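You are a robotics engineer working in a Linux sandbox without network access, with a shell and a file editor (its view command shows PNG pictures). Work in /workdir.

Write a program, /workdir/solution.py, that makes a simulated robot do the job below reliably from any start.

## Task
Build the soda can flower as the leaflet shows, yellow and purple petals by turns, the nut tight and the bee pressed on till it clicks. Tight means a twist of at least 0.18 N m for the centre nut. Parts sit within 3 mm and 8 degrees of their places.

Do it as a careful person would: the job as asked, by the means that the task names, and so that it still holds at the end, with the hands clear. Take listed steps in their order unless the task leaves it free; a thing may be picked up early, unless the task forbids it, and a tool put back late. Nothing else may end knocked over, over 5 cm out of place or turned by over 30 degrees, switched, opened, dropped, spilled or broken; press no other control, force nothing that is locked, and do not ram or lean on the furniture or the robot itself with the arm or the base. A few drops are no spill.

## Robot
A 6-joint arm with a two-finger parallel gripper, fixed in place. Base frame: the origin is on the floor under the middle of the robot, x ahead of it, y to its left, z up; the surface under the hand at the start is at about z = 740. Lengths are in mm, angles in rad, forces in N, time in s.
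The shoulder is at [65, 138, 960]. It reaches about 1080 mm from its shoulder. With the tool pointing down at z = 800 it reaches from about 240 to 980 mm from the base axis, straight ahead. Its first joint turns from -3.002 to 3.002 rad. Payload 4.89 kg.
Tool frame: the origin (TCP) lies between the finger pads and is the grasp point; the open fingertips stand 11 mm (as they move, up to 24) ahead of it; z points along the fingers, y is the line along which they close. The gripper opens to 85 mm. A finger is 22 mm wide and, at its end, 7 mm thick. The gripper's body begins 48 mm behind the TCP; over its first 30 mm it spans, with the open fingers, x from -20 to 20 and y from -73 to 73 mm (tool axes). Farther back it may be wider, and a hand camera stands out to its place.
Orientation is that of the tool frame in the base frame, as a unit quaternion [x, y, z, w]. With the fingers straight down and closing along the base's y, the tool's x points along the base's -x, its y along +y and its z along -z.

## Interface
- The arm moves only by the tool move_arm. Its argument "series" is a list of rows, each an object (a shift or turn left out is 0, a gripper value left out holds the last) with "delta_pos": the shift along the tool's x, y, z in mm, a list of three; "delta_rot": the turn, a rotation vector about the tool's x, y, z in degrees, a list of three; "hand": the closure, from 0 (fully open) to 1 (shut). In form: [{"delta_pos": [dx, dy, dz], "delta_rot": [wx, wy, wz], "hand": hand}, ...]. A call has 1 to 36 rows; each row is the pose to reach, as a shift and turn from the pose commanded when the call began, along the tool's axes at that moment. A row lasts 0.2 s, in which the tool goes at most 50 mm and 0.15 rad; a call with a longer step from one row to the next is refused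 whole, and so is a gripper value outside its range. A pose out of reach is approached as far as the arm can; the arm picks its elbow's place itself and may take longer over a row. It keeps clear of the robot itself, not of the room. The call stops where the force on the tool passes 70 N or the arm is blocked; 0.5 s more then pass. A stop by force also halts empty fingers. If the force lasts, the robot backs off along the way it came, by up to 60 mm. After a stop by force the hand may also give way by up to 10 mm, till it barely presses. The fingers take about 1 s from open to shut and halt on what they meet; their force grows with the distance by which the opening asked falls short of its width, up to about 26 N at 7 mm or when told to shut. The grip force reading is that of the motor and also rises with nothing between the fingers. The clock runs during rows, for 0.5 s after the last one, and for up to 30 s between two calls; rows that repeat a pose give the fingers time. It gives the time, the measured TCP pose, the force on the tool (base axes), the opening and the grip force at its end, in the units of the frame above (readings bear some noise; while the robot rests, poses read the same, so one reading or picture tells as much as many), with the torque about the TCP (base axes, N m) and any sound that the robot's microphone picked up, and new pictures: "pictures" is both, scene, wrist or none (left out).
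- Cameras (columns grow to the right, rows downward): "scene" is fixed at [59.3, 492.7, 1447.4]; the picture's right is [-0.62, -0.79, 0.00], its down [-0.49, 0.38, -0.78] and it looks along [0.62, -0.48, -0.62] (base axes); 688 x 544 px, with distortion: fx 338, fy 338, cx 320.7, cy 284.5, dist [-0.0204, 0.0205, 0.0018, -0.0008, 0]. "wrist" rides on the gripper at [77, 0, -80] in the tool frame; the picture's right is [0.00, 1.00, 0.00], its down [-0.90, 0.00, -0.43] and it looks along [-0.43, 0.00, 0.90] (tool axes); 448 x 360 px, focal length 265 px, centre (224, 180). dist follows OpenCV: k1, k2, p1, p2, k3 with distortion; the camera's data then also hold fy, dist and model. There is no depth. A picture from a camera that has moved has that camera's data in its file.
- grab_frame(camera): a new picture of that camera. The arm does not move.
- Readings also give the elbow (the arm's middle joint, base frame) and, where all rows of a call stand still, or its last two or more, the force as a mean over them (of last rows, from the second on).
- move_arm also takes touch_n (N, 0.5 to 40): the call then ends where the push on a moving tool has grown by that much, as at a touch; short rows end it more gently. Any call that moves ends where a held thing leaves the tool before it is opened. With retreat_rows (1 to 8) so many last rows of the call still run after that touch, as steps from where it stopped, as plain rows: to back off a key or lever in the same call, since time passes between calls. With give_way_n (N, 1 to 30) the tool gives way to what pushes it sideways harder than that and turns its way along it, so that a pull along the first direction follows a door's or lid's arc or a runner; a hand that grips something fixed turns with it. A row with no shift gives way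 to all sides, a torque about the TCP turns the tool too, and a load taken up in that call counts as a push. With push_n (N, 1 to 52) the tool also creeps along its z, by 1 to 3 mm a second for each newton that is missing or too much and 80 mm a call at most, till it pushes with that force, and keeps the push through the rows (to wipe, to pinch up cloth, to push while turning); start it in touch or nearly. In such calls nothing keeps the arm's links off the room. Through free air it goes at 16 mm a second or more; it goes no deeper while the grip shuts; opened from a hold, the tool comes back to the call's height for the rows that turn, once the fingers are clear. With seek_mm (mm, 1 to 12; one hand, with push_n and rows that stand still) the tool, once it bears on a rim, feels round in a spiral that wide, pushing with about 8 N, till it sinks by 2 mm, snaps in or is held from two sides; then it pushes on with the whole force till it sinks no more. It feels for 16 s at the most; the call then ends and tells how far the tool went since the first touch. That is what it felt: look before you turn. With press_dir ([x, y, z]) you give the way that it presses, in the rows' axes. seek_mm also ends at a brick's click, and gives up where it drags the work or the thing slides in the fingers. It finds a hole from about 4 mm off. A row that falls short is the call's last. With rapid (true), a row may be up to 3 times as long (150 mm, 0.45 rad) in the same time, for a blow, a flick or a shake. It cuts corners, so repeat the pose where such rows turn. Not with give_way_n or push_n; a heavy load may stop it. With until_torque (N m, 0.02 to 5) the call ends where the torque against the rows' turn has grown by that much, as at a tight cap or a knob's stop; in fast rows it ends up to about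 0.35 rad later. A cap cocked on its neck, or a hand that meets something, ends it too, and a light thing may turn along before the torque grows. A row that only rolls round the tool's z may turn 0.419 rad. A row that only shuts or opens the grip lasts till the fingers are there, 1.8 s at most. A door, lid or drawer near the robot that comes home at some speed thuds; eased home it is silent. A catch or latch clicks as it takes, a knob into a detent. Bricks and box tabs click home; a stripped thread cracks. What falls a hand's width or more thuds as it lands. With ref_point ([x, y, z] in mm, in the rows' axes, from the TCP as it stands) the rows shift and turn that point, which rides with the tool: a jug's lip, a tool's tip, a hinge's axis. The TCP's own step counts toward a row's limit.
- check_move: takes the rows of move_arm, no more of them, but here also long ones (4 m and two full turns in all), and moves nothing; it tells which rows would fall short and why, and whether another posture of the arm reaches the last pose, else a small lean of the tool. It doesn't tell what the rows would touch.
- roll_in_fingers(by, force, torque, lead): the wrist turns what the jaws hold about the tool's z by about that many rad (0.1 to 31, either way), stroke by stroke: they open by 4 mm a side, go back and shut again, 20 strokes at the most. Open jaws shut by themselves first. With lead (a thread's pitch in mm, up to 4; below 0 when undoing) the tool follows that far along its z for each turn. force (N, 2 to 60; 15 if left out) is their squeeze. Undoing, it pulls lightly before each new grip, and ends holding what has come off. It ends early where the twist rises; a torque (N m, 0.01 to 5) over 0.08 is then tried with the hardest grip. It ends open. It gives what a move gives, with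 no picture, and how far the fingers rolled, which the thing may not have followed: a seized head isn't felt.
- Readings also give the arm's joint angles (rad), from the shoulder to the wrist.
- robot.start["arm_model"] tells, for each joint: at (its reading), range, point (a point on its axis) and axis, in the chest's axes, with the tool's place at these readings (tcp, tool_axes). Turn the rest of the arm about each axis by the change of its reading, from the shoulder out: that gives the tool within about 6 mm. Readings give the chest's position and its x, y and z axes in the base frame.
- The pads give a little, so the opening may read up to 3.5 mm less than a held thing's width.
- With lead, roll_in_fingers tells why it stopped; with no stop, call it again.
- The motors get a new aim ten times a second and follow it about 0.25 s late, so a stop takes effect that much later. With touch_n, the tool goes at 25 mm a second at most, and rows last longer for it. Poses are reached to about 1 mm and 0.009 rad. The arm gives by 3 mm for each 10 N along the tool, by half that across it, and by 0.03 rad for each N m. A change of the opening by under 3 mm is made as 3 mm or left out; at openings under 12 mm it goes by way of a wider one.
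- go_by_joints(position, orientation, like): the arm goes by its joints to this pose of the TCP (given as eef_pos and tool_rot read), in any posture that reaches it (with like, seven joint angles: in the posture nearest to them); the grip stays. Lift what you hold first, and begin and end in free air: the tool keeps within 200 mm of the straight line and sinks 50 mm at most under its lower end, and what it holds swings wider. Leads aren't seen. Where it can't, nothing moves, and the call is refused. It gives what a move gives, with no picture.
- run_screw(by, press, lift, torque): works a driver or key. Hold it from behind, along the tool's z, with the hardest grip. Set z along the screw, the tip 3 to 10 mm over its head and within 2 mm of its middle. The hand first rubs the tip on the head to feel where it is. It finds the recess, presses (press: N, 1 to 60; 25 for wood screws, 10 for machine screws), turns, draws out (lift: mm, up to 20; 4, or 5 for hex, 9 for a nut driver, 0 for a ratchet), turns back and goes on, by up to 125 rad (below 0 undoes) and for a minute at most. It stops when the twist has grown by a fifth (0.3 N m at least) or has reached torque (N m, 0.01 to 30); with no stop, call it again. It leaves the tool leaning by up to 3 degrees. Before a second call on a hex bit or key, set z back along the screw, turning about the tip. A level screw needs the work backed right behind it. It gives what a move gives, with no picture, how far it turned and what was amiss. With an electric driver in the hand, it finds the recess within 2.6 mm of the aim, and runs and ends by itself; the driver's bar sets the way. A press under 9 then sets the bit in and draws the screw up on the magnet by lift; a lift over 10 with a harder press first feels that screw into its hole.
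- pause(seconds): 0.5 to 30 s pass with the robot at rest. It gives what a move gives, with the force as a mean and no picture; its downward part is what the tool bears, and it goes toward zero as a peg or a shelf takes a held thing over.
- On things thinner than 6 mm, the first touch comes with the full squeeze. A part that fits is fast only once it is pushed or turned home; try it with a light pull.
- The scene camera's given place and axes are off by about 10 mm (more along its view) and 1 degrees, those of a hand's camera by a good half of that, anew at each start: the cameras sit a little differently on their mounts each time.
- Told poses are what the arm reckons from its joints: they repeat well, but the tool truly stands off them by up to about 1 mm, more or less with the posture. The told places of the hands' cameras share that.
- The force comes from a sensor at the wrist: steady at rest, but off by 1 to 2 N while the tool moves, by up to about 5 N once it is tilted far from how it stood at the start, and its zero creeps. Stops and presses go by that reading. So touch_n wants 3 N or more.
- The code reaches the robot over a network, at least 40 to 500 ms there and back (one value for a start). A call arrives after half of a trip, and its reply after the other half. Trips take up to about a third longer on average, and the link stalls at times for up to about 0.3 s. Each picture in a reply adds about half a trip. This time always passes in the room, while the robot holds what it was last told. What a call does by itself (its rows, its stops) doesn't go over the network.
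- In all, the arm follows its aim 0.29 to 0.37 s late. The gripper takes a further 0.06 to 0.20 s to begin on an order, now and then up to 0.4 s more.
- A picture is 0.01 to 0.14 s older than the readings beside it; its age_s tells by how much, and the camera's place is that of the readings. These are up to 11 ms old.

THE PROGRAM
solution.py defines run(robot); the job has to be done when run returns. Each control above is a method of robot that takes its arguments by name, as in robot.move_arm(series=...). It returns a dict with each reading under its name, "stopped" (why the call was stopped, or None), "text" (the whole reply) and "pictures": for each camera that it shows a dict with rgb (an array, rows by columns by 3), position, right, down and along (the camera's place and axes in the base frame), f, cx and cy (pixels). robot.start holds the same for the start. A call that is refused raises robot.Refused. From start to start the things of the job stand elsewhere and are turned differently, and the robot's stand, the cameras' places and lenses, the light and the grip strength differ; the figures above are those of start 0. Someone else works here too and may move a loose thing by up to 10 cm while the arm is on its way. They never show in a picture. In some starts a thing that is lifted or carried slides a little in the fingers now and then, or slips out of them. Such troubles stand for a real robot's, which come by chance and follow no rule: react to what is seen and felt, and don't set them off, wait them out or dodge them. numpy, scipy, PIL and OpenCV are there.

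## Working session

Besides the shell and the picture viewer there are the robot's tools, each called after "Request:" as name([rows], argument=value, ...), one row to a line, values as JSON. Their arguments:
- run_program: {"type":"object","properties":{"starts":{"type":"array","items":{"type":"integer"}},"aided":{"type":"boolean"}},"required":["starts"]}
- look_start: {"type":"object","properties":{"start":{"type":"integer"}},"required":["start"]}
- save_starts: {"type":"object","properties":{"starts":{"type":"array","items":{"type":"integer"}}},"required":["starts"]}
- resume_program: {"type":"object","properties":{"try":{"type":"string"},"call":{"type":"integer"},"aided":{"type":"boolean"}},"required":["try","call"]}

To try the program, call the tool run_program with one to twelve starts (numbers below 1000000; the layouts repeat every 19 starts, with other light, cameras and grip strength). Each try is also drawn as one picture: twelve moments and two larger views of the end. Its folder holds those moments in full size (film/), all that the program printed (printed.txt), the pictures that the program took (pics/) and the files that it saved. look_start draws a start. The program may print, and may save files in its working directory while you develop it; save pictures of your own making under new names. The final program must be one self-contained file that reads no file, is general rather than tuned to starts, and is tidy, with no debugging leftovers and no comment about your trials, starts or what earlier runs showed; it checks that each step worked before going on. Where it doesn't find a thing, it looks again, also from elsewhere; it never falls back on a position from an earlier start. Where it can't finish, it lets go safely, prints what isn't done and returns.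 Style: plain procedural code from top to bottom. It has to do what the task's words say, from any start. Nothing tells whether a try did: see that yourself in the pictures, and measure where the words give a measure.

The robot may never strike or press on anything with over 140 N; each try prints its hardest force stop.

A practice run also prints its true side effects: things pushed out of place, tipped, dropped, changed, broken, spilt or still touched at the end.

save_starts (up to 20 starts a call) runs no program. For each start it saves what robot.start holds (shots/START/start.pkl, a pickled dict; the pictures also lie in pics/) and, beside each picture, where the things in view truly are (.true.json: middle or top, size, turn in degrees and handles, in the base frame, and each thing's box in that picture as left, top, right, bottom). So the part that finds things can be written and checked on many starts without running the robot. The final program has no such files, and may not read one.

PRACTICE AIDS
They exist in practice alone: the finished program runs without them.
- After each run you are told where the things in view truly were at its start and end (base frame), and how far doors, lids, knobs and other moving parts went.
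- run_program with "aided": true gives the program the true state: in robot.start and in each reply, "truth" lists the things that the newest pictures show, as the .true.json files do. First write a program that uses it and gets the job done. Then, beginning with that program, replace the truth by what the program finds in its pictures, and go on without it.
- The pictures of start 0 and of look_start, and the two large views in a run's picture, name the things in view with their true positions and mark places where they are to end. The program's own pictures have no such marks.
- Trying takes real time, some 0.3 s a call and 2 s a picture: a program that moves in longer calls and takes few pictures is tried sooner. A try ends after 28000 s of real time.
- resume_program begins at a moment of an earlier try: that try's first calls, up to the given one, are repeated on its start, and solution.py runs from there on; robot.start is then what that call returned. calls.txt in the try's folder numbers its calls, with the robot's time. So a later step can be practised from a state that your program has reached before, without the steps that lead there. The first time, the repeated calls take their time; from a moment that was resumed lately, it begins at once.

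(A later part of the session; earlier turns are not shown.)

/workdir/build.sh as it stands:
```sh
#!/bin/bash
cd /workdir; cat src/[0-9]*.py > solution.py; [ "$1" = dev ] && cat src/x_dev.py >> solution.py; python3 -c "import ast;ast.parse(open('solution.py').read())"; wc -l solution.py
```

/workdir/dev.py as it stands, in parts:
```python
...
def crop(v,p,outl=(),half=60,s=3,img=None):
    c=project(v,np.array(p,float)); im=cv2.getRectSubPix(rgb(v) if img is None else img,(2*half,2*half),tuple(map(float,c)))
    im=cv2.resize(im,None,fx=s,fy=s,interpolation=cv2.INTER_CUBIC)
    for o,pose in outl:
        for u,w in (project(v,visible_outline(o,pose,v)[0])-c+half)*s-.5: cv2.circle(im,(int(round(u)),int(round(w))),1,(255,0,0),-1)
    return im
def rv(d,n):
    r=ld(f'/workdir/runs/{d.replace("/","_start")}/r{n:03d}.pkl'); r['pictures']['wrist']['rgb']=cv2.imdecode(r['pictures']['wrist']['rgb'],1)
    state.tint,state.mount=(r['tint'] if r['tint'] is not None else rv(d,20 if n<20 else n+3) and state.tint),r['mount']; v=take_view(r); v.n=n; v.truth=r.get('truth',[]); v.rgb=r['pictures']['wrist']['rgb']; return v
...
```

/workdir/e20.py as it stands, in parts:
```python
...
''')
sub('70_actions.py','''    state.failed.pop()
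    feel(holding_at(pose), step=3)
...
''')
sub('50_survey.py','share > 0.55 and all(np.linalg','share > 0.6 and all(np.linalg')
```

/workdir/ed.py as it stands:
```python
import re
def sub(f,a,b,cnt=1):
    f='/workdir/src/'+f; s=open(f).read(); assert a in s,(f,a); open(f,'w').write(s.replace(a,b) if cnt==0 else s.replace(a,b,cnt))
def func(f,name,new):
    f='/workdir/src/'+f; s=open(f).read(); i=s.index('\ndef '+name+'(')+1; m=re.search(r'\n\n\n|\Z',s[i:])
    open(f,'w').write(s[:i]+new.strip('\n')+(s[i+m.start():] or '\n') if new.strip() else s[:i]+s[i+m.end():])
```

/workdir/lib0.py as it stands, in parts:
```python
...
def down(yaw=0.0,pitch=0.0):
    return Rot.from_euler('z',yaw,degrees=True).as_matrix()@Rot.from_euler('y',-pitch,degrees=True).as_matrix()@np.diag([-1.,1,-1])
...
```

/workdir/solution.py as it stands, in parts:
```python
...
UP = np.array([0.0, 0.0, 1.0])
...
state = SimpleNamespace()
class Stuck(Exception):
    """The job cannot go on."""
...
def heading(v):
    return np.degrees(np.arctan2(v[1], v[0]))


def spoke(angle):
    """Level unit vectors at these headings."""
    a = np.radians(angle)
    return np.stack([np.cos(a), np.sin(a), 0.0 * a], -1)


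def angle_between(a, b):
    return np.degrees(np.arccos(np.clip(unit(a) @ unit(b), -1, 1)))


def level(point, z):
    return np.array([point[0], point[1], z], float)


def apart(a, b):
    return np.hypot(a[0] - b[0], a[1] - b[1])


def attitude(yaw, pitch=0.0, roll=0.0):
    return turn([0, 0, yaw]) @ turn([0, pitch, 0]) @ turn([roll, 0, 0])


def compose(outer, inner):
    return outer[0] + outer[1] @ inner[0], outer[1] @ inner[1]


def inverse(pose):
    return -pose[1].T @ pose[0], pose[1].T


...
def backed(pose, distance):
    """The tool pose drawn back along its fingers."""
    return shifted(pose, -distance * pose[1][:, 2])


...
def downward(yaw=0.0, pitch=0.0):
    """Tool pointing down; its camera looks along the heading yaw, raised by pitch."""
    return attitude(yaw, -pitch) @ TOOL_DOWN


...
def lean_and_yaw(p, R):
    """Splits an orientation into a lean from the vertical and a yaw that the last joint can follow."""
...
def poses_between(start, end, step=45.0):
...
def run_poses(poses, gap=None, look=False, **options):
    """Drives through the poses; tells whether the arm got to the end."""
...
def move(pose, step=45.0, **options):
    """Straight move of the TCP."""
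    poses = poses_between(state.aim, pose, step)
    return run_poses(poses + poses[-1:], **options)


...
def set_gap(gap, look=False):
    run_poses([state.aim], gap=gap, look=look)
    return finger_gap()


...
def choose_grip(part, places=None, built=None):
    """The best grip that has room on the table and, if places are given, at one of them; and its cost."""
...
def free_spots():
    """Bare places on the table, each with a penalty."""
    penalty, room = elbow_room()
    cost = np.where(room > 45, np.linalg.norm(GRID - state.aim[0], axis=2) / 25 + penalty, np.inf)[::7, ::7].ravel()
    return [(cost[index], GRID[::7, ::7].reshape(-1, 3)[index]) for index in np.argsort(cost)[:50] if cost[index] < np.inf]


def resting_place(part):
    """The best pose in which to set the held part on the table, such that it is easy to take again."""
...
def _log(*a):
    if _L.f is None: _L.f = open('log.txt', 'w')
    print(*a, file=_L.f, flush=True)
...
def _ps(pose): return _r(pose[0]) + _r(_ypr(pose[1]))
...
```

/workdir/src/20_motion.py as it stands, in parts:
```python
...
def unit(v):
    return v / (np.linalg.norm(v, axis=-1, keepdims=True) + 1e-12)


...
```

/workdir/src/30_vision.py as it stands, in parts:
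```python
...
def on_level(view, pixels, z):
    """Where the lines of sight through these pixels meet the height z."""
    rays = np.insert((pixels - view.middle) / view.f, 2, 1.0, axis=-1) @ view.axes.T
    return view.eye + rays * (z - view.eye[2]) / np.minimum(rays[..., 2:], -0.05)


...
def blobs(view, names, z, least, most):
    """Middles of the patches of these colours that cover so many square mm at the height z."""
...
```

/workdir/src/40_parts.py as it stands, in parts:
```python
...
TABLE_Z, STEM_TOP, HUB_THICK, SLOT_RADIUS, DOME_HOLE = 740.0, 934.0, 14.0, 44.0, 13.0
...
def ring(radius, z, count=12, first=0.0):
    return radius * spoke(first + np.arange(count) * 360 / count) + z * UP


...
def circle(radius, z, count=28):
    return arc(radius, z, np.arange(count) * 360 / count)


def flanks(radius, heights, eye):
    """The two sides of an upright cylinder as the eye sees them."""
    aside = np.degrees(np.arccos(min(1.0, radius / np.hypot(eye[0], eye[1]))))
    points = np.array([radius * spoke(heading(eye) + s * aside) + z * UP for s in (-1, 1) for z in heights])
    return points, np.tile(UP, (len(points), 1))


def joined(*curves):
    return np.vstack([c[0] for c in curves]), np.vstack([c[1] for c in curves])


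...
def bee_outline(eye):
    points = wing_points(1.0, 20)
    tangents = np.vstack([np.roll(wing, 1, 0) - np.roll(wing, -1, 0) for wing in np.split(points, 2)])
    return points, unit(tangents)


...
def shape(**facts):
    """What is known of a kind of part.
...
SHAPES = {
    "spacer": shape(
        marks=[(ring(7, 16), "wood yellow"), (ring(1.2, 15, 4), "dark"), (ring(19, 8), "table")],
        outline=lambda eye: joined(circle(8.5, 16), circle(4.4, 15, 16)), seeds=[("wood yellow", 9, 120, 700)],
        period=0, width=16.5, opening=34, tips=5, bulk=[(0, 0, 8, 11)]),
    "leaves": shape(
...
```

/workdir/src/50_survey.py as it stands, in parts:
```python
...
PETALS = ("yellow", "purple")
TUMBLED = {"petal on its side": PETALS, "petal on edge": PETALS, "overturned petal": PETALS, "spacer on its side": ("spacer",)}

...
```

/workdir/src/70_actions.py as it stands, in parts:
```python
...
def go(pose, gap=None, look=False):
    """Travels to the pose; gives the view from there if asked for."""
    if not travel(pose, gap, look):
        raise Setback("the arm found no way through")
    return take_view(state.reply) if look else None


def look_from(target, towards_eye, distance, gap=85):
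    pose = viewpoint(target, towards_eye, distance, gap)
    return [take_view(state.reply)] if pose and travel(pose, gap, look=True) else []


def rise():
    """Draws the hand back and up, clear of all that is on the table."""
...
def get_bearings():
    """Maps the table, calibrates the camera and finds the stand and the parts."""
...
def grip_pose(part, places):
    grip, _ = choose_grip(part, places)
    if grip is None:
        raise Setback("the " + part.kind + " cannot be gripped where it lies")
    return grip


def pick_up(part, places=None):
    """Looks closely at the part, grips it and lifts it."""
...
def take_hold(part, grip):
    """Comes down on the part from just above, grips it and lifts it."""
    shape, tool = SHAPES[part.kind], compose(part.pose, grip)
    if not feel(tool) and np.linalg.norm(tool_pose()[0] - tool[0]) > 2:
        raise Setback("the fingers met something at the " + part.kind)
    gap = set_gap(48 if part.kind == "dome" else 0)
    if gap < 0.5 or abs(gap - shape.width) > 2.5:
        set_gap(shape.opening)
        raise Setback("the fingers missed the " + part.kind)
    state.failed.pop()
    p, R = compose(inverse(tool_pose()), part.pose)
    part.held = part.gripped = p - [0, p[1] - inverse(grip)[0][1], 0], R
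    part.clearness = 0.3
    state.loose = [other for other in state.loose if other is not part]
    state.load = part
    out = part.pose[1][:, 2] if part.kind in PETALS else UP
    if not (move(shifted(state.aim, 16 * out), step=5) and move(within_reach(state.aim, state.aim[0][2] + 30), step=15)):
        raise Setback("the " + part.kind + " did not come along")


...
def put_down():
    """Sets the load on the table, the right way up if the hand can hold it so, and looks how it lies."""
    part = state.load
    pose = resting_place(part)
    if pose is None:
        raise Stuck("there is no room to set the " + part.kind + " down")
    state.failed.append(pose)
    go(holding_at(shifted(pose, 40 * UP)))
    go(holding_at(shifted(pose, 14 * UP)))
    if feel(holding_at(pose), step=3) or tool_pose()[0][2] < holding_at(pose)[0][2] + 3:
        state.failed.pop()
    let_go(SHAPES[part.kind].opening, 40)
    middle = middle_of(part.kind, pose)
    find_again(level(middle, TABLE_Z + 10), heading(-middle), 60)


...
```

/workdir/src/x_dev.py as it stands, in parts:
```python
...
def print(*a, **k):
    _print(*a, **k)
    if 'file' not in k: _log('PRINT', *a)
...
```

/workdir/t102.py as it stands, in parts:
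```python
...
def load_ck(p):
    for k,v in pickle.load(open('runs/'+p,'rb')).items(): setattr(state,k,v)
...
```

```bash
cd /workdir && cat > t126.py <<'EOF'
from dev import *
D={}
for s in (0,1,3,6,8,12,13,15):
    kind=None; out=[]
    for l in open(f'runs/070_start{s}/log.txt'):
        if l.startswith('TRUTH'):
            kind=l.split()[1]; T=eval(l.split(None,2)[2]); D[s,kind]=dict(T=T,pics=[n]); out.append(kind+' '+str([(t['name'][:7],t['centre'][2],t.get('tilt')) for t in T if 'pick' not in t['name']]))
        elif l.startswith(' pick'): kind=None
        elif l.startswith('FAILED'): out.append(l.strip())
        elif l.startswith('    #'):
            n=int(l.split()[0][1:])
            if kind and 'PIC' in l: D[s,kind]['pics'].append(n)
    print(s,*out,sep=' | ')
pickle.dump(D,open('drops.pkl','wb'))
rows=[]
for (s,kind),d in D.items():
    if kind=='bee' and len(d['pics'])>2:
        c=np.array([t for t in d['T'] if 'cap' in t['name']][0]['centre'])
        ims=[crop(rv(f'070/{s}',n),c,half=50,s=2) for n in d['pics'][1:5]]
        while len(ims)<4: ims.append(ims[0]*0)
        rows.append(np.hstack(ims))
if len(rows)%2: rows.append(rows[0]*0)
cv2.imwrite('v/a.png',np.hstack([np.vstack(rows[0::2]),np.vstack(rows[1::2])])[:,:,::-1])
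EOF
python3 t126.py
```

```text
0 | bee [] | FAILED nut the arm found no way through | dome [('can bot', 748.0, 0)] | leaves [('collar ', 747.0, 0), ('collar ', 747.0, 180)] | calyx [('five-po', 748.0, 0)]
1 | bee [] | FAILED nut the arm found no way through | dome [] | leaves [] | calyx []
3 | bee [] | FAILED nut the arm found no way through | dome [('can bot', 748.0, 180)] | FAILED leaves the leaves is not where it was | calyx [('five-po', 748.0, 0)]
6 | bee [] | FAILED nut the arm found no way through | FAILED dome the dome slipped out of the fingers | leaves [('collar ', 747.0, 0)] | calyx [('five-po', 748.0, 0)]
8 | FAILED bee the bee is not where it was | FAILED nut the arm found no way through | dome [('can bot', 748.0, 0)] | leaves [('collar ', 754.0, 16)] | calyx [('five-po', 748.0, 180)]
12 | bee [] | FAILED nut the arm found no way through | dome [('can bot', 748.0, 180)] | leaves [] | calyx []
13 | bee [] | FAILED nut the arm found no way through | dome [] | leaves [] | FAILED calyx the calyx is not where it was
15 | bee [] | FAILED nut the arm found no way through | dome [] | FAILED leaves the leaves is not where it was | calyx []Traceback (most recent call last):
  File "/workdir/t126.py", line 23, in <module>
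    cv2.imwrite('v/a.png',np.hstack([np.vstack(rows[0::2]),np.vstack(rows[1::2])])[:,:,::-1])
                                     ~~~~~~~~~^^^^^^^^^^^^
    return _nx.concatenate(arrs, 0, dtype=dtype, casting=casting)
           ~~~~~~~~~~~~~~~^^^^^^^^^^^^^^^^^^^^^^^^^^^^^^^^^^^^^^^
ValueError: need at least one array to concatenate
```

View /workdir/v/a.png

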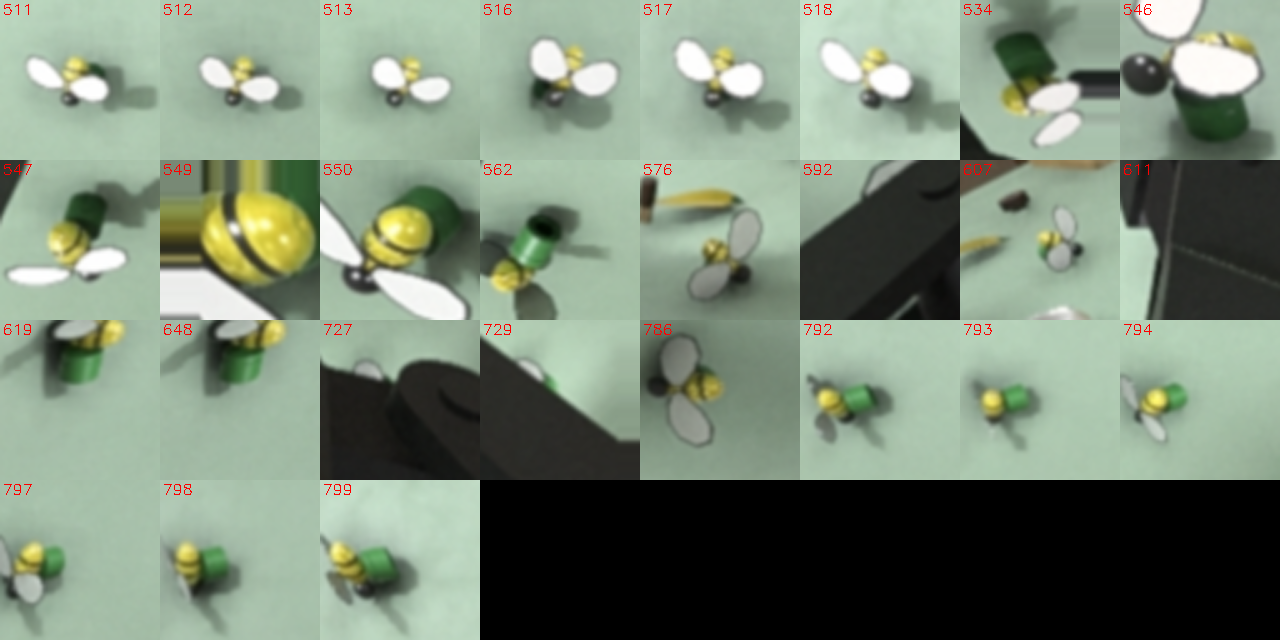

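```bash
cd /workdir
cat > e22.py <<'EOF'
from ed import *
s=open('src/40_parts.py').read().rstrip('\n')
s+='''

# A flat part that lies upside down is gripped with the hand laid low, swung over and let fall from its edge.
for kind, height, radius, edge in (("nut", 14, 24, -13), ("dome", 16, 28, -15), ("leaves", 13.5, 68, -13)):
    upright = SHAPES[kind]
    SHAPES["overturned " + kind] = shape(
        marks=upright.marks, outline=upright.outline, seeds=upright.seeds, rests=[(0, 180, height)], period=upright.period,
        width=upright.width, opening=upright.opening, bulk=upright.bulk, hull=ring(radius, 0),
        turns=[(spoke(side), edge) for side in range(0, 360, upright.period or 20)], leans=(68, 63, 58), tips=2.5 - height,
        downs=[(abs(pitch), pitch, 0) for size in range(44, 68, 3) for pitch in (-size, size)])
'''
open('src/40_parts.py','w').write(s+'\n\n')
sub('50_survey.py','''TUMBLED = {"petal on its side": PETALS, "petal on edge": PETALS, "overturned petal": PETALS, "spacer on its side": ("spacer",)}''',
'''TUMBLED = {"petal on its side": PETALS, "petal on edge": PETALS, "overturned petal": PETALS, "spacer on its side": ("spacer",),
           "overturned nut": ("nut",), "overturned dome": ("dome",), "overturned leaves": ("leaves",)}''')
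sub('70_actions.py','''    part = state.load
    pose = resting_place(part)
''','''    part = state.load
    if part.kind in TUMBLED and not SHAPES[part.kind].period:
        part.held = part.held[0], part.held[1] @ attitude(heading(-part.held[1][2]))
    pose = resting_place(part)
''')
sub('70_actions.py','set_gap(48 if part.kind == "dome" else 0)','set_gap(48 if "dome" in part.kind else 0)')
EOF
python3 e22.py; cat > src/x_exp13.py <<'EOF'

def find_again(*a): pass
def _locate(kind, spot):
    key = {'bee': 'bee cap', 'leaves': 'leaves'}.get(kind, kind)
    for off in [0 * UP, *ring(110, 0, 4)]:
        look_from(spot + off, UP - 0.1 * spoke(heading(spot)), 250)
        T = [t for t in state.reply.get('truth', []) if key in t['name'] and apart(t['centre'], spot) < 300]
        if T: return min(T, key=lambda t: apart(t['centre'], spot))
def build():
    get_bearings()
    rng = np.random.default_rng(int(state.stand[0] * 10))
    for kind in ('nut', 'dome', 'leaves', 'bee'):
        try:
            part = [p for p in state.loose if p.kind == kind][0]
            if kind == 'bee':
                pick_up(part)
                spot = free_spots()[0][1]
                h = rng.uniform(50, 160); way = spoke(rng.uniform(0, 360))
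                R = downward(lean_and_yaw(*state.aim)[1])
                go((spot + h * UP + 24 * UP - 30 * way, R))
                state.load = None
                run_poses(poses_between(state.aim, (spot + h * UP + 24 * UP + 30 * way, R), 12), gap=85)
            else:
                pick_up(part); pose = resting_place(part); put_down()
                part.kind = 'overturned ' + kind
                part.pose = level(pose[0], TABLE_Z + SHAPES[part.kind].rests[0][2]), pose[1] @ attitude(0, 0, 180)
                state.loose.append(part)
                grip = grip_pose(part, None)
                _log('GRIP', _ps(compose(part.pose, grip)), angle_between(compose(part.pose, grip)[1][:, 2], -UP))
                go(backed(compose(part.pose, grip), 60), SHAPES[part.kind].opening, look=True)
                state.failed.append(compose(part.pose, grip))
                move(backed(compose(part.pose, grip), 22), step=20, look=True)
                take_hold(part, grip)
                put_down()
                spot = level(state.aim[0] + 60 * state.aim[1][:, 2], TABLE_Z)
                part.kind = kind
            T = _locate(kind, spot)
            _log('TRUTH', kind, [T] if T else [])
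            if not T: continue
            c = np.array(T['centre'])
            part.pose = level(c, TABLE_Z), attitude(T['yaw']); state.loose.append(part)
            for side in (0, 90, 180, 270): look_from(c, UP + 0.7 * spoke(side + 20), 180)
        except (Setback, Stuck) as e:
            _log('FAILED', kind, e); state.load = None; set_gap(85); rise()
    raise Stuck('experiment')
EOF
./build.sh dev && cat src/x_exp13.py >> solution.py; cat > t127.py <<'EOF'
from t102 import *
load_ck('069_start91/ck548.pkl'); state.reply={'finger_gap':85}
for kind in ('nut','dome','leaves'):
    k='overturned '+kind; part=SimpleNamespace(kind=k,pose=(np.array([500,-400,740+SHAPES[k].rests[0][2]]),attitude(30,0,180)))
    t=time.time(); g,c=choose_grip(part); print(kind,c,g and angle_between(compose(part.pose,g)[1][:,2],-UP),time.time()-t)
    part.held=inverse(g)
    if not SHAPES[k].period: part.held = part.held[0], part.held[1] @ attitude(heading(-part.held[1][2]))
    pose=resting_place(part); print(pose and (pose[0].round(),Rotation.from_matrix(pose[1]).as_euler('ZYX',degrees=True).round()),time.time()-t)
EOF
python3 t127.py
```

```text
2151 solution.py
nut 83.19889993094247 63.00000000008156 0.08078193664550781
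None 6.040872573852539
dome 83.2002416637291 63.00000000008156 0.08578824996948242
None 6.107226610183716
leaves 83.89551545542373 63.00000000008158 0.016286849975585938
(array([ 432., -440.,  797.]), array([160.,  56.,   0.])) 0.4212636947631836
```

```bash
cd /workdir && python3 - <<'EOF'
from ed import *
sub('40_parts.py','(("nut", 14, 24, -13), ("dome", 16, 28, -15), ("leaves", 13.5, 68, -13))','(("nut", 14, 34, -13), ("dome", 16, 38, -15), ("leaves", 13.5, 68, -13))')
sub('40_parts.py','leans=(68, 63, 58), tips=2.5 - height','leans=(68,), tips=2.5 - height')
EOF
python3 t127.py
```

```text
nut 94.40168894347745 68.0000000000662 0.03863024711608887
(array([ 432., -440.,  772.]), array([-40., -65.,   0.])) 1.5170347690582275
dome 97.84368264324361 68.0000000000662 0.03308677673339844
(array([ 432., -440.,  775.]), array([-20., -62.,  -0.])) 1.1828374862670898
leaves inf None 0.005635738372802734Traceback (most recent call last):
  File "/workdir/t127.py", line 6, in <module>
    part.held=inverse(g)
              ~~~~~~~^^^
  File "/workdir/src/20_motion.py", line 63, in inverse
    return -pose[1].T @ pose[0], pose[1].T
            ~~~~^^^
TypeError: 'NoneType' object is not subscriptable
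```

```bash
cd /workdir && python3 - <<'EOF'
from ed import *
sub('40_parts.py','for kind, height, radius, edge in (("nut", 14, 34, -13), ("dome", 16, 38, -15), ("leaves", 13.5, 68, -13)):','for kind, height, radius, edge, leans in (("nut", 14, 36, -13, [68]), ("dome", 16, 38, -15, [68]), ("leaves", 13.5, 68, -13, [64, 55, 46])):')
sub('40_parts.py','leans=(68,), tips=2.5 - height','leans=leans, tips=2.5 - height')
sub('40_parts.py','downs=[(abs(pitch), pitch, 0) for size in range(44, 68, 3) for pitch in (-size, size)])','downs=[(5 * size, pitch, 0) for size in range(47, 75, 3) for pitch in (-size, size)])')
EOF
python3 t127.py; ./build.sh dev && cat src/x_exp13.py >> solution.py
```

```text
nut 94.40168894347745 68.0000000000662 0.033149003982543945
(array([ 432., -440.,  773.]), array([-20., -62.,  -0.])) 3.24284029006958
dome 97.84368264324361 68.0000000000662 0.03192853927612305
(array([ 432., -440.,  775.]), array([-20., -62.,  -0.])) 3.2483737468719482
leaves 22.87289277731998 46.00000000013929 0.009402036666870117
(array([ 432., -440.,  793.]), array([80., 50., -0.])) 0.1272587776184082
2151 solution.py
```

Request:
run_program(starts=[0,3,8,13], aided=true)

```text
start 0: the program ran to its end; ended at 273 s after 113 calls; force stops 0; side effects: none; picture: runs/071_start0/film.png
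truly, at the start (base frame, mm): stem stand middle [643.0, -8.0, 837.0], turned 180.0 degrees; bamboo spacer middle [499.0, -87.0, 748.0], turned 174.0 degrees; collar with leaves middle [671.0, -193.0, 747.0], turned 175.0 degrees; bamboo spacer middle [621.0, -293.0, 748.0], turned -22.0 degrees; collar with leaves middle [786.0, -262.0, 747.0], turned -2.0 degrees; bamboo spacer middle [648.0, -128.0, 748.0], turned -71.0 degrees; five-pointed calyx middle [726.0, -428.0, 748.0], turned -70.0 degrees; slotted hub middle [498.0, -240.0, 753.0], turned -83.0 degrees; can bottom dome middle [488.0, -353.0, 748.0], turned 68.0 degrees; yellow petal middle [484.0, 287.0, 761.0], turned 16.0 degrees; yellow petal middle [495.0, 246.0, 761.0], turned 16.0 degrees; yellow petal middle [506.0, 206.0, 761.0], turned 16.0 degrees; yellow petal middle [518.0, 165.0, 761.0], turned 16.0 degrees; yellow petal middle [529.0, 125.0, 761.0], turned 16.0 degrees; purple petal middle [862.0, 261.0, 743.0], turned -27.0 degrees; purple petal middle [679.0, 247.0, 761.0], turned 0.0 degrees
truly, at the end (base frame, mm): stem stand middle [643.0, -8.0, 837.0], turned 180.0 degrees; bamboo spacer middle [499.0, -87.0, 748.0], turned 174.0 degrees; collar with leaves middle [386.0, -610.0, 747.0], turned -140.0 degrees; bamboo spacer middle [621.0, -293.0, 748.0], turned -22.0 degrees; collar with leaves middle [786.0, -262.0, 747.0], turned -2.0 degrees; bamboo spacer middle [648.0, -128.0, 748.0], turned -71.0 degrees; five-pointed calyx middle [726.0, -428.0, 748.0], turned -70.0 degrees; slotted hub middle [498.0, -240.0, 753.0], turned -83.0 degrees; yellow petal middle [484.0, 287.0, 761.0], turned 16.0 degrees; yellow petal middle [495.0, 246.0, 761.0], turned 16.0 degrees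; yellow petal middle [506.0, 206.0, 761.0], turned 16.0 degrees; yellow petal middle [518.0, 165.0, 761.0], turned 16.0 degrees; yellow petal middle [529.0, 125.0, 761.0], turned 16.0 degrees; purple petal middle [862.0, 261.0, 743.0], turned -27.0 degrees; purple petal middle [679.0, 247.0, 761.0], turned 0.0 degrees; purple petal middle [679.0, 205.0, 761.0], turned 0.0 degrees
Stopped because experiment
Not done: spacer, leaves, spacer, leaves, spacer, calyx, hub, yellow, yellow, yellow, yellow, yellow, purple, purple, purple, purple, purple, dome, nut, bee
calls 113 time 273.3

start 3: the program ran to its end; ended at 302 s after 120 calls; force stops 0; side effects: none; picture: runs/071_start3/film.png
truly, at the start (base frame, mm): stem stand middle [695.0, -50.0, 837.0], turned -74.0 degrees; bamboo spacer middle [508.0, -329.0, 748.0], turned -118.0 degrees; collar with leaves middle [651.0, -455.0, 747.0], turned 82.0 degrees; bamboo spacer middle [506.0, -58.0, 748.0], turned 46.0 degrees; collar with leaves middle [908.0, -336.0, 747.0], turned 131.0 degrees; bamboo spacer middle [406.0, -132.0, 748.0], turned -35.0 degrees; five-pointed calyx middle [747.0, -381.0, 748.0], turned -133.0 degrees; slotted hub middle [617.0, -233.0, 753.0], turned -58.0 degrees; can bottom dome middle [521.0, -413.0, 748.0], turned 66.0 degrees; yellow petal middle [475.0, 252.0, 743.0], turned -159.0 degrees; yellow petal middle [604.0, 247.0, 761.0], turned 0.0 degrees; yellow petal middle [604.0, 205.0, 761.0], turned 0.0 degrees; yellow petal middle [429.0, 196.0, 743.0], turned 179.0 degrees; yellow petal middle [504.0, 68.0, 743.0], turned 4.0 degrees; purple petal middle [767.0, 284.0, 761.0], turned -1.0 degrees; purple petal middle [766.0, 242.0, 761.0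], turned -1.0 degrees
truly, at the end (base frame, mm): stem stand middle [695.0, -50.0, 837.0], turned -74.0 degrees; bamboo spacer middle [508.0, -329.0, 748.0], turned -118.0 degrees; collar with leaves middle [429.0, -540.0, 747.0], turned 34.0 degrees; bamboo spacer middle [506.0, -58.0, 748.0], turned 46.0 degrees; collar with leaves middle [908.0, -336.0, 747.0], turned 131.0 degrees; bamboo spacer middle [406.0, -132.0, 748.0], turned -35.0 degrees; five-pointed calyx middle [747.0, -381.0, 748.0], turned -133.0 degrees; slotted hub middle [617.0, -233.0, 753.0], turned -58.0 degrees; can bottom dome middle [407.0, -370.0, 748.0], turned -167.0 degrees; yellow petal middle [475.0, 252.0, 743.0], turned -159.0 degrees; yellow petal middle [604.0, 247.0, 761.0], turned 0.0 degrees; yellow petal middle [604.0, 205.0, 761.0], turned 0.0 degrees; yellow petal middle [429.0, 196.0, 743.0], turned 179.0 degrees; yellow petal middle [504.0, 68.0, 743.0], turned 4.0 degrees; purple petal middle [767.0, 284.0, 761.0], turned -1.0 degrees; purple petal middle [766.0, 242.0, 761.0], turned -1.0 degrees
Stopped because experiment
Not done: spacer, leaves, spacer, leaves, spacer, calyx, hub, yellow, yellow, yellow, yellow, yellow, purple, purple, purple, purple, purple, dome, nut, bee
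calls 120 time 301.9

start 8: the program ran to its end; ended at 337 s after 123 calls; force stops 0; side effects: none; picture: runs/071_start8/film.png
truly, at the start (base frame, mm): stem stand middle [657.0, -150.0, 837.0], turned 91.0 degrees; bamboo spacer middle [450.0, -165.0, 748.0], turned 148.0 degrees; collar with leaves middle [792.0, -527.0, 747.0], turned -162.0 degrees; bamboo spacer middle [500.0, -326.0, 748.0], turned -83.0 degrees; collar with leaves middle [839.0, -411.0, 747.0], turned 0.0 degrees; bamboo spacer middle [377.0, -300.0, 748.0], turned 44.0 degrees; five-pointed calyx middle [563.0, -500.0, 748.0], turned -82.0 degrees; slotted hub middle [597.0, -332.0, 753.0], turned -100.0 degrees; can bottom dome middle [408.0, -79.0, 748.0], turned 156.0 degrees; yellow petal middle [376.0, 196.0, 743.0], turned 142.0 degrees; yellow petal middle [554.0, 197.0, 761.0], turned 0.0 degrees; yellow petal middle [457.0, 203.0, 743.0], turned 91.0 degrees; yellow petal middle [554.0, 113.0, 761.0], turned 0.0 degrees; yellow petal middle [447.0, 35.0, 743.0], turned -62.0 degrees; purple petal middle [663.0, 230.0, 761.0], turned 0.0 degrees; purple petal middle [663.0, 188.0, 761.0], turned 0.0 degrees
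truly, at the end (base frame, mm): stem stand middle [657.0, -150.0, 837.0], turned 91.0 degrees; collar with leaves middle [384.0, -623.0, 747.0], turned -139.0 degrees; bamboo spacer middle [500.0, -326.0, 748.0], turned -83.0 degrees; collar with leaves middle [839.0, -411.0, 747.0], turned 0.0 degrees; bamboo spacer middle [377.0, -300.0, 748.0], turned 44.0 degrees; five-pointed calyx middle [563.0, -500.0, 748.0], turned -82.0 degrees; slotted hub middle [597.0, -332.0, 753.0], turned -100.0 degrees; can bottom dome middle [393.0, -454.0, 758.0], turned 84.0 degrees; yellow petal middle [554.0, 113.0, 761.0], turned 0.0 degrees; yellow petal middle [447.0, 35.0, 743.0], turned -62.0 degrees; centre nut middle [380.0, -456.0, 747.0], turned 75.0 degrees; bee cap middle [459.0, -414.0, 750.0], turned -23.0 degrees; bee pick middle [517.0, -625.0, 794.0], turned -90.0 degrees; pick holder middle [517.0, -622.0, 755.0], turned -90.0 degrees; coir block middle [517.0, -695.0, 772.0], turned -90.0 degrees; can pot middle [517.0, -780.0, 767.0], turned -90.0 degrees
Stopped because experiment
Not done: spacer, leaves, spacer, leaves, spacer, calyx, hub, yellow, yellow, yellow, yellow, yellow, purple, purple, purple, purple, purple, dome, nut, bee
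calls 123 time 337.1

start 13: the program ran to its end; ended at 336 s after 122 calls; force stops 0; side effects: none; picture: runs/071_start13/film.png
truly, at the start (base frame, mm): stem stand middle [593.0, -90.0, 837.0], turned -91.0 degrees; bamboo spacer middle [519.0, -244.0, 748.0], turned 126.0 degrees; collar with leaves middle [791.0, -408.0, 747.0], turned 34.0 degrees; bamboo spacer middle [735.0, -298.0, 748.0], turned -164.0 degrees; collar with leaves middle [725.0, -112.0, 747.0], turned 73.0 degrees; bamboo spacer middle [626.0, -188.0, 748.0], turned 58.0 degrees; five-pointed calyx middle [351.0, -252.0, 748.0], turned -98.0 degrees; slotted hub middle [609.0, -270.0, 753.0], turned -90.0 degrees; can bottom dome middle [570.0, -398.0, 748.0], turned -125.0 degrees; yellow petal middle [452.0, 268.0, 743.0], turned -115.0 degrees; yellow petal middle [564.0, 264.0, 761.0], turned 5.0 degrees; yellow petal middle [567.0, 222.0, 761.0], turned 5.0 degrees; yellow petal middle [571.0, 181.0, 761.0], turned 5.0 degrees; yellow petal middle [360.0, 7.0, 743.0], turned -14.0 degrees; purple petal middle [829.0, 294.0, 743.0], turned -4.0 degrees; purple petal middle [714.0, 195.0, 761.0], turned -13.0 degrees
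truly, at the end (base frame, mm): stem stand middle [593.0, -90.0, 837.0], turned -91.0 degrees; bamboo spacer middle [519.0, -244.0, 748.0], turned 126.0 degrees; collar with leaves middle [791.0, -408.0, 747.0], turned 34.0 degrees; bamboo spacer middle [735.0, -298.0, 748.0], turned -164.0 degrees; collar with leaves middle [386.0, -576.0, 747.0], turned 39.0 degrees; bamboo spacer middle [626.0, -188.0, 748.0], turned 58.0 degrees; five-pointed calyx middle [351.0, -252.0, 748.0], turned -98.0 degrees; slotted hub middle [609.0, -270.0, 753.0], turned -90.0 degrees; can bottom dome middle [438.0, -406.0, 748.0], turned 71.0 degrees; yellow petal middle [452.0, 268.0, 743.0], turned -115.0 degrees; yellow petal middle [564.0, 264.0, 761.0], turned 5.0 degrees; yellow petal middle [567.0, 222.0, 761.0], turned 5.0 degrees; yellow petal middle [571.0, 181.0, 761.0], turned 5.0 degrees; yellow petal middle [360.0, 7.0, 743.0], turned -14.0 degrees; purple petal middle [829.0, 294.0, 743.0], turned -4.0 degrees; purple petal middle [714.0, 195.0, 761.0], turned -13.0 degrees
Stopped because experiment
Not done: spacer, leaves, spacer, leaves, spacer, calyx, hub, yellow, yellow, yellow, yellow, yellow, purple, purple, purple, purple, purple, dome, nut, bee
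calls 122 time 336.2
```

```bash
cd /workdir && cat > t126.py <<'EOF'
from dev import *
RUN=sys.argv[1]; D={}
for d in sorted(glob.glob(f'runs/{RUN}_start*')):
    s=int(d.split('start')[1]); kind=None; out=[]
    for l in open(d+'/log.txt'):
        if l.startswith('TRUTH'):
            kind=l.split()[1]; T=eval(l.split(None,2)[2]); D[s,kind]=dict(T=T,pics=[n]); out.append(kind+' '+str([(t['centre'],t['size'] if kind=='bee' else '',t['yaw'],t.get('tilt')) for t in T]))
        elif l.startswith(' pick'): kind=None
        elif l.startswith('FAILED'): out.append(l.strip())
        elif l.startswith('    #'):
            n=int(l.split()[0][1:])
            if kind and 'PIC' in l: D[s,kind]['pics'].append(n)
    print(s,*out,sep='\n   ')
pickle.dump(D,open(f'drops{RUN}.pkl','wb'))
rows=[]
for kind in sys.argv[2:]:
  for (s,k),d in D.items():
    if k==kind and len(d['pics'])>2:
        c=np.array(d['T'][0]['centre']); h={'leaves':100,'dome':60}.get(k,40)
        ims=[crop(rv(f'{RUN}/{s}',n),c,half=h,s=80/h) for n in d['pics'][1:5]]
        ims=[cv2.resize(i,(160,160)) for i in ims]
        while len(ims)<4: ims.append(ims[0]*0)
        rows.append(np.hstack(ims))
if len(rows)%2: rows.append(rows[0]*0)
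cv2.imwrite('v/a.png',np.hstack([np.vstack(rows[0::2]),np.vstack(rows[1::2])])[:,:,::-1])
EOF
python3 t126.py 071 nut dome leaves bee
```

```text
0
   nut []
   FAILED dome the fingers met something at the overturned dome
   leaves [([386.0, -610.0, 747.0], '', -140.0, 180)]
   bee []
13
   nut []
   dome [([438.0, -406.0, 748.0], '', 71.0, 180)]
   leaves [([386.0, -576.0, 747.0], '', 39.0, 180)]
   bee []
3
   nut []
   dome [([407.0, -370.0, 748.0], '', -167.0, 180)]
   leaves [([429.0, -540.0, 747.0], '', 34.0, 180)]
   bee []
8
   nut []
   dome [([393.0, -454.0, 758.0], '', 84.0, 149)]
   leaves [([384.0, -623.0, 747.0], '', -139.0, 180)]
   bee []
```

View /workdir/v/a.png

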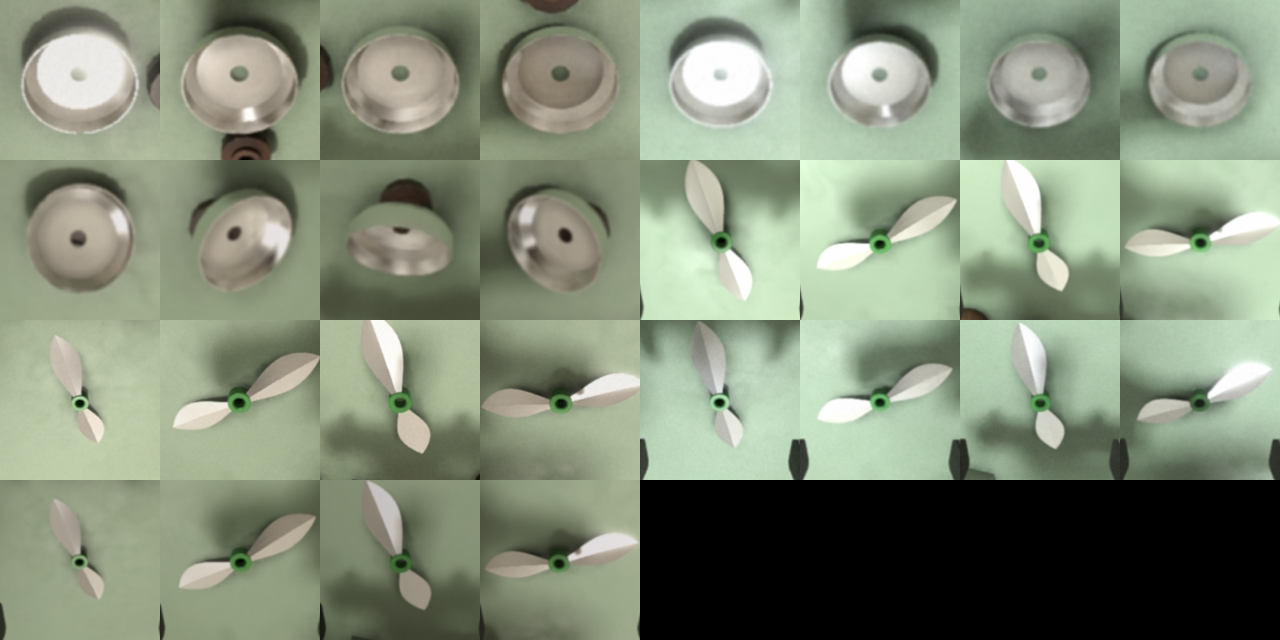

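```bash
cd /workdir && cat > t128.py <<'EOF'
from dev import *
rows=[]; out={}
for s in (0,3,8,13):
    L=open(f'runs/071_start{s}/log.txt').read().split('\n'); pics=[]
    for l in L:
        if l.startswith('    #') and 'PIC' in l: pics.append(int(l.split()[0][1:]))
        if l.startswith('TRUTH nut') or l.startswith('TRUTH bee'):
            kind=l.split()[1]; V=[rv(f'071/{s}',n) for n in pics[-5:]]
            B=[np.array(b) for b in blobs(V[0],'brown black' if kind=='nut' else 'yellow',750,300 if kind=='nut' else 40,1300)]
            c0=on_level(V[0],V[0].middle,740)
            B.sort(key=lambda b:apart(b,c0))
            if not B: print('none',s,kind); continue
            out[s,kind]=(B[0],pics[-5:]); print(s,kind,B[0].round(),pics[-5:])
            ims=[crop(v,B[0],half=32,s=2.5) for v in V]
            rows.append(np.hstack(ims))
pickle.dump(out,open('d71.pkl','wb'))
if len(rows)%2: rows.append(rows[0]*0)
cv2.imwrite('v/a.png',np.hstack([np.vstack(rows[0::2]),np.vstack(rows[1::2])])[:,:,::-1])
EOF
python3 t128.py; grep -B12 FAILED runs/071_start0/log.txt | cut -c1-140
```

```text
0 nut [ 415. -449.  750.] [44, 45, 46, 47, 48]
0 bee [ 599. -436.  750.] [107, 108, 109, 110, 111]
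3 nut [ 418. -260.  750.] [44, 45, 46, 47, 48]
3 bee [ 428. -126.  750.] [114, 115, 116, 117, 118]
8 nut [ 379. -454.  750.] [45, 46, 47, 48, 49]
8 bee [ 456. -418.  750.] [117, 118, 119, 120, 121]
13 nut [ 448. -451.  750.] [44, 45, 46, 47, 48]
13 bee [460. 131. 750.] [116, 117, 118, 119, 120]
 put_down
  resting (390.0 -440.0 741.0)(-40.0 0.0 0.0)
    #56 136s move  (390.0 -440.1 803.8) (-88 0 -0) F (0.3 -0.1 -0.3) g 52.4  
    #57 138s move  (390.2 -439.8 778.3) (-88 -0 -0) F (-0.2 0.3 -0.2) g 52.4  
    #58 139s move T (390.1 -439.9 775.6) (-88 0 -0) F (0.0 0.1 0.0) g 52.4  stopped in row 3: the force on the tool changed by as much as wa
 let_go
    #59 140s move  (390.2 -439.9 775.8) (-88 0 -0) F (0.1 0.4 -0.1) g 67.6  
    #60 142s move  (390.1 -439.8 816.1) (-88 0 -0) F (-0.3 -0.1 -0.4) g 67.6 PIC 
GRIP (388.6 -448.0 760.4)(80.0 -68.0 -180.0) 68.0000000000662
    #61 146s move  (378.8 -503.4 783.2) (-100 68 0) F (-1.4 1.5 -0.4) g 67.6 PIC 
    #62 147s move  (384.8 -468.6 768.7) (-100 68 0) F (-1.8 0.7 0.0) g 67.6 PIC 
    #63 148s move T (387.0 -461.5 766.7) (-99 68 1) F (-1.4 1.3 0.7) g 67.6  stopped in row 4: the force on the tool changed by as much as w
FAILED dome the fingers met something at the overturned dome
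```

View /workdir/v/a.png

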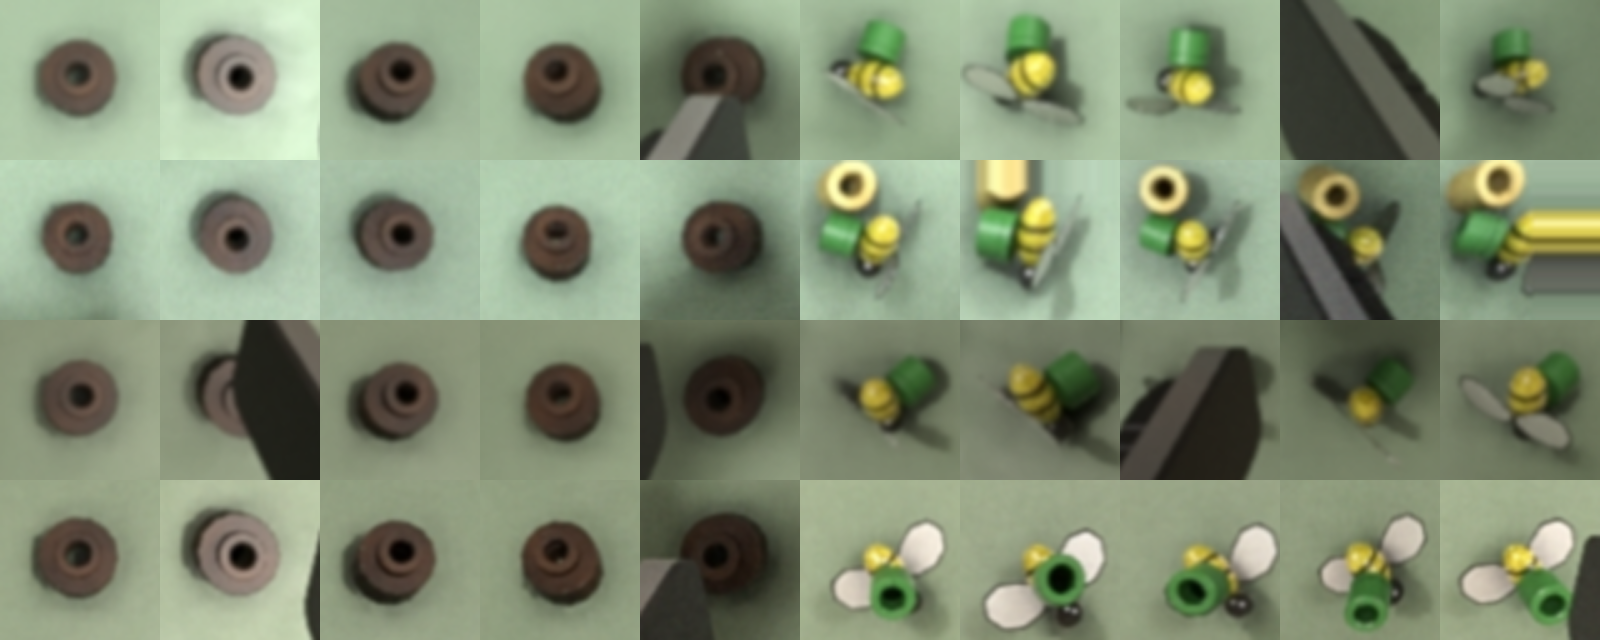

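```bash
cd /workdir && cat > t129.py <<'EOF'
from dev import *
def ball(c,r,eye,n=20):
    c=np.array(c,float); d=unit(eye-c); a=unit(np.cross(d,[0.3,0.5,0.8])); b=np.cross(d,a); t=np.arange(n)*2*np.pi/n
    return c+r*(np.outer(np.cos(t),a)+np.outer(np.sin(t),b)), np.outer(-np.sin(t),a)+np.outer(np.cos(t),b)
G=dict(tx=-7.5,tz=20.5,tr=6.5,mx=2,mr=5.6,hx=11.6,hz=21,hr=4.7,ch=14)
G.update(eval(sys.argv[1]) if len(sys.argv)>1 else {})
def out(eye):
    return joined(bee_outline(eye),ball((G['tx'],0,G['tz']),G['tr'],eye),ball((G['mx'],0,G['tz']),G['mr'],eye),ball((G['hx'],0,G['hz']),G['hr'],eye),circle(7.25,0),circle(7.25,G['ch']),flanks(7.25,np.arange(1,14,2),eye))
if __name__=='__main__':
    pose=np.array([473.2,-146.4,740]),attitude(-18.1)
    ims=[]
    for n in (534,546,547,550):
        v=rv('069/91',n); P=pose[0]+16*UP; d=(P-v.eye)@v.axes[:,2]; h=int(26*v.f/d)
        ims.append([cv2.resize(crop(v,P,o,half=h,s=200/h),(400,400)) for o in ([],[(out,pose)])])
    cv2.imwrite('v/a.png',np.hstack([np.vstack(i) for i in ims])[:,:,::-1])
EOF
python3 t129.py
```

```text
(no output)
```

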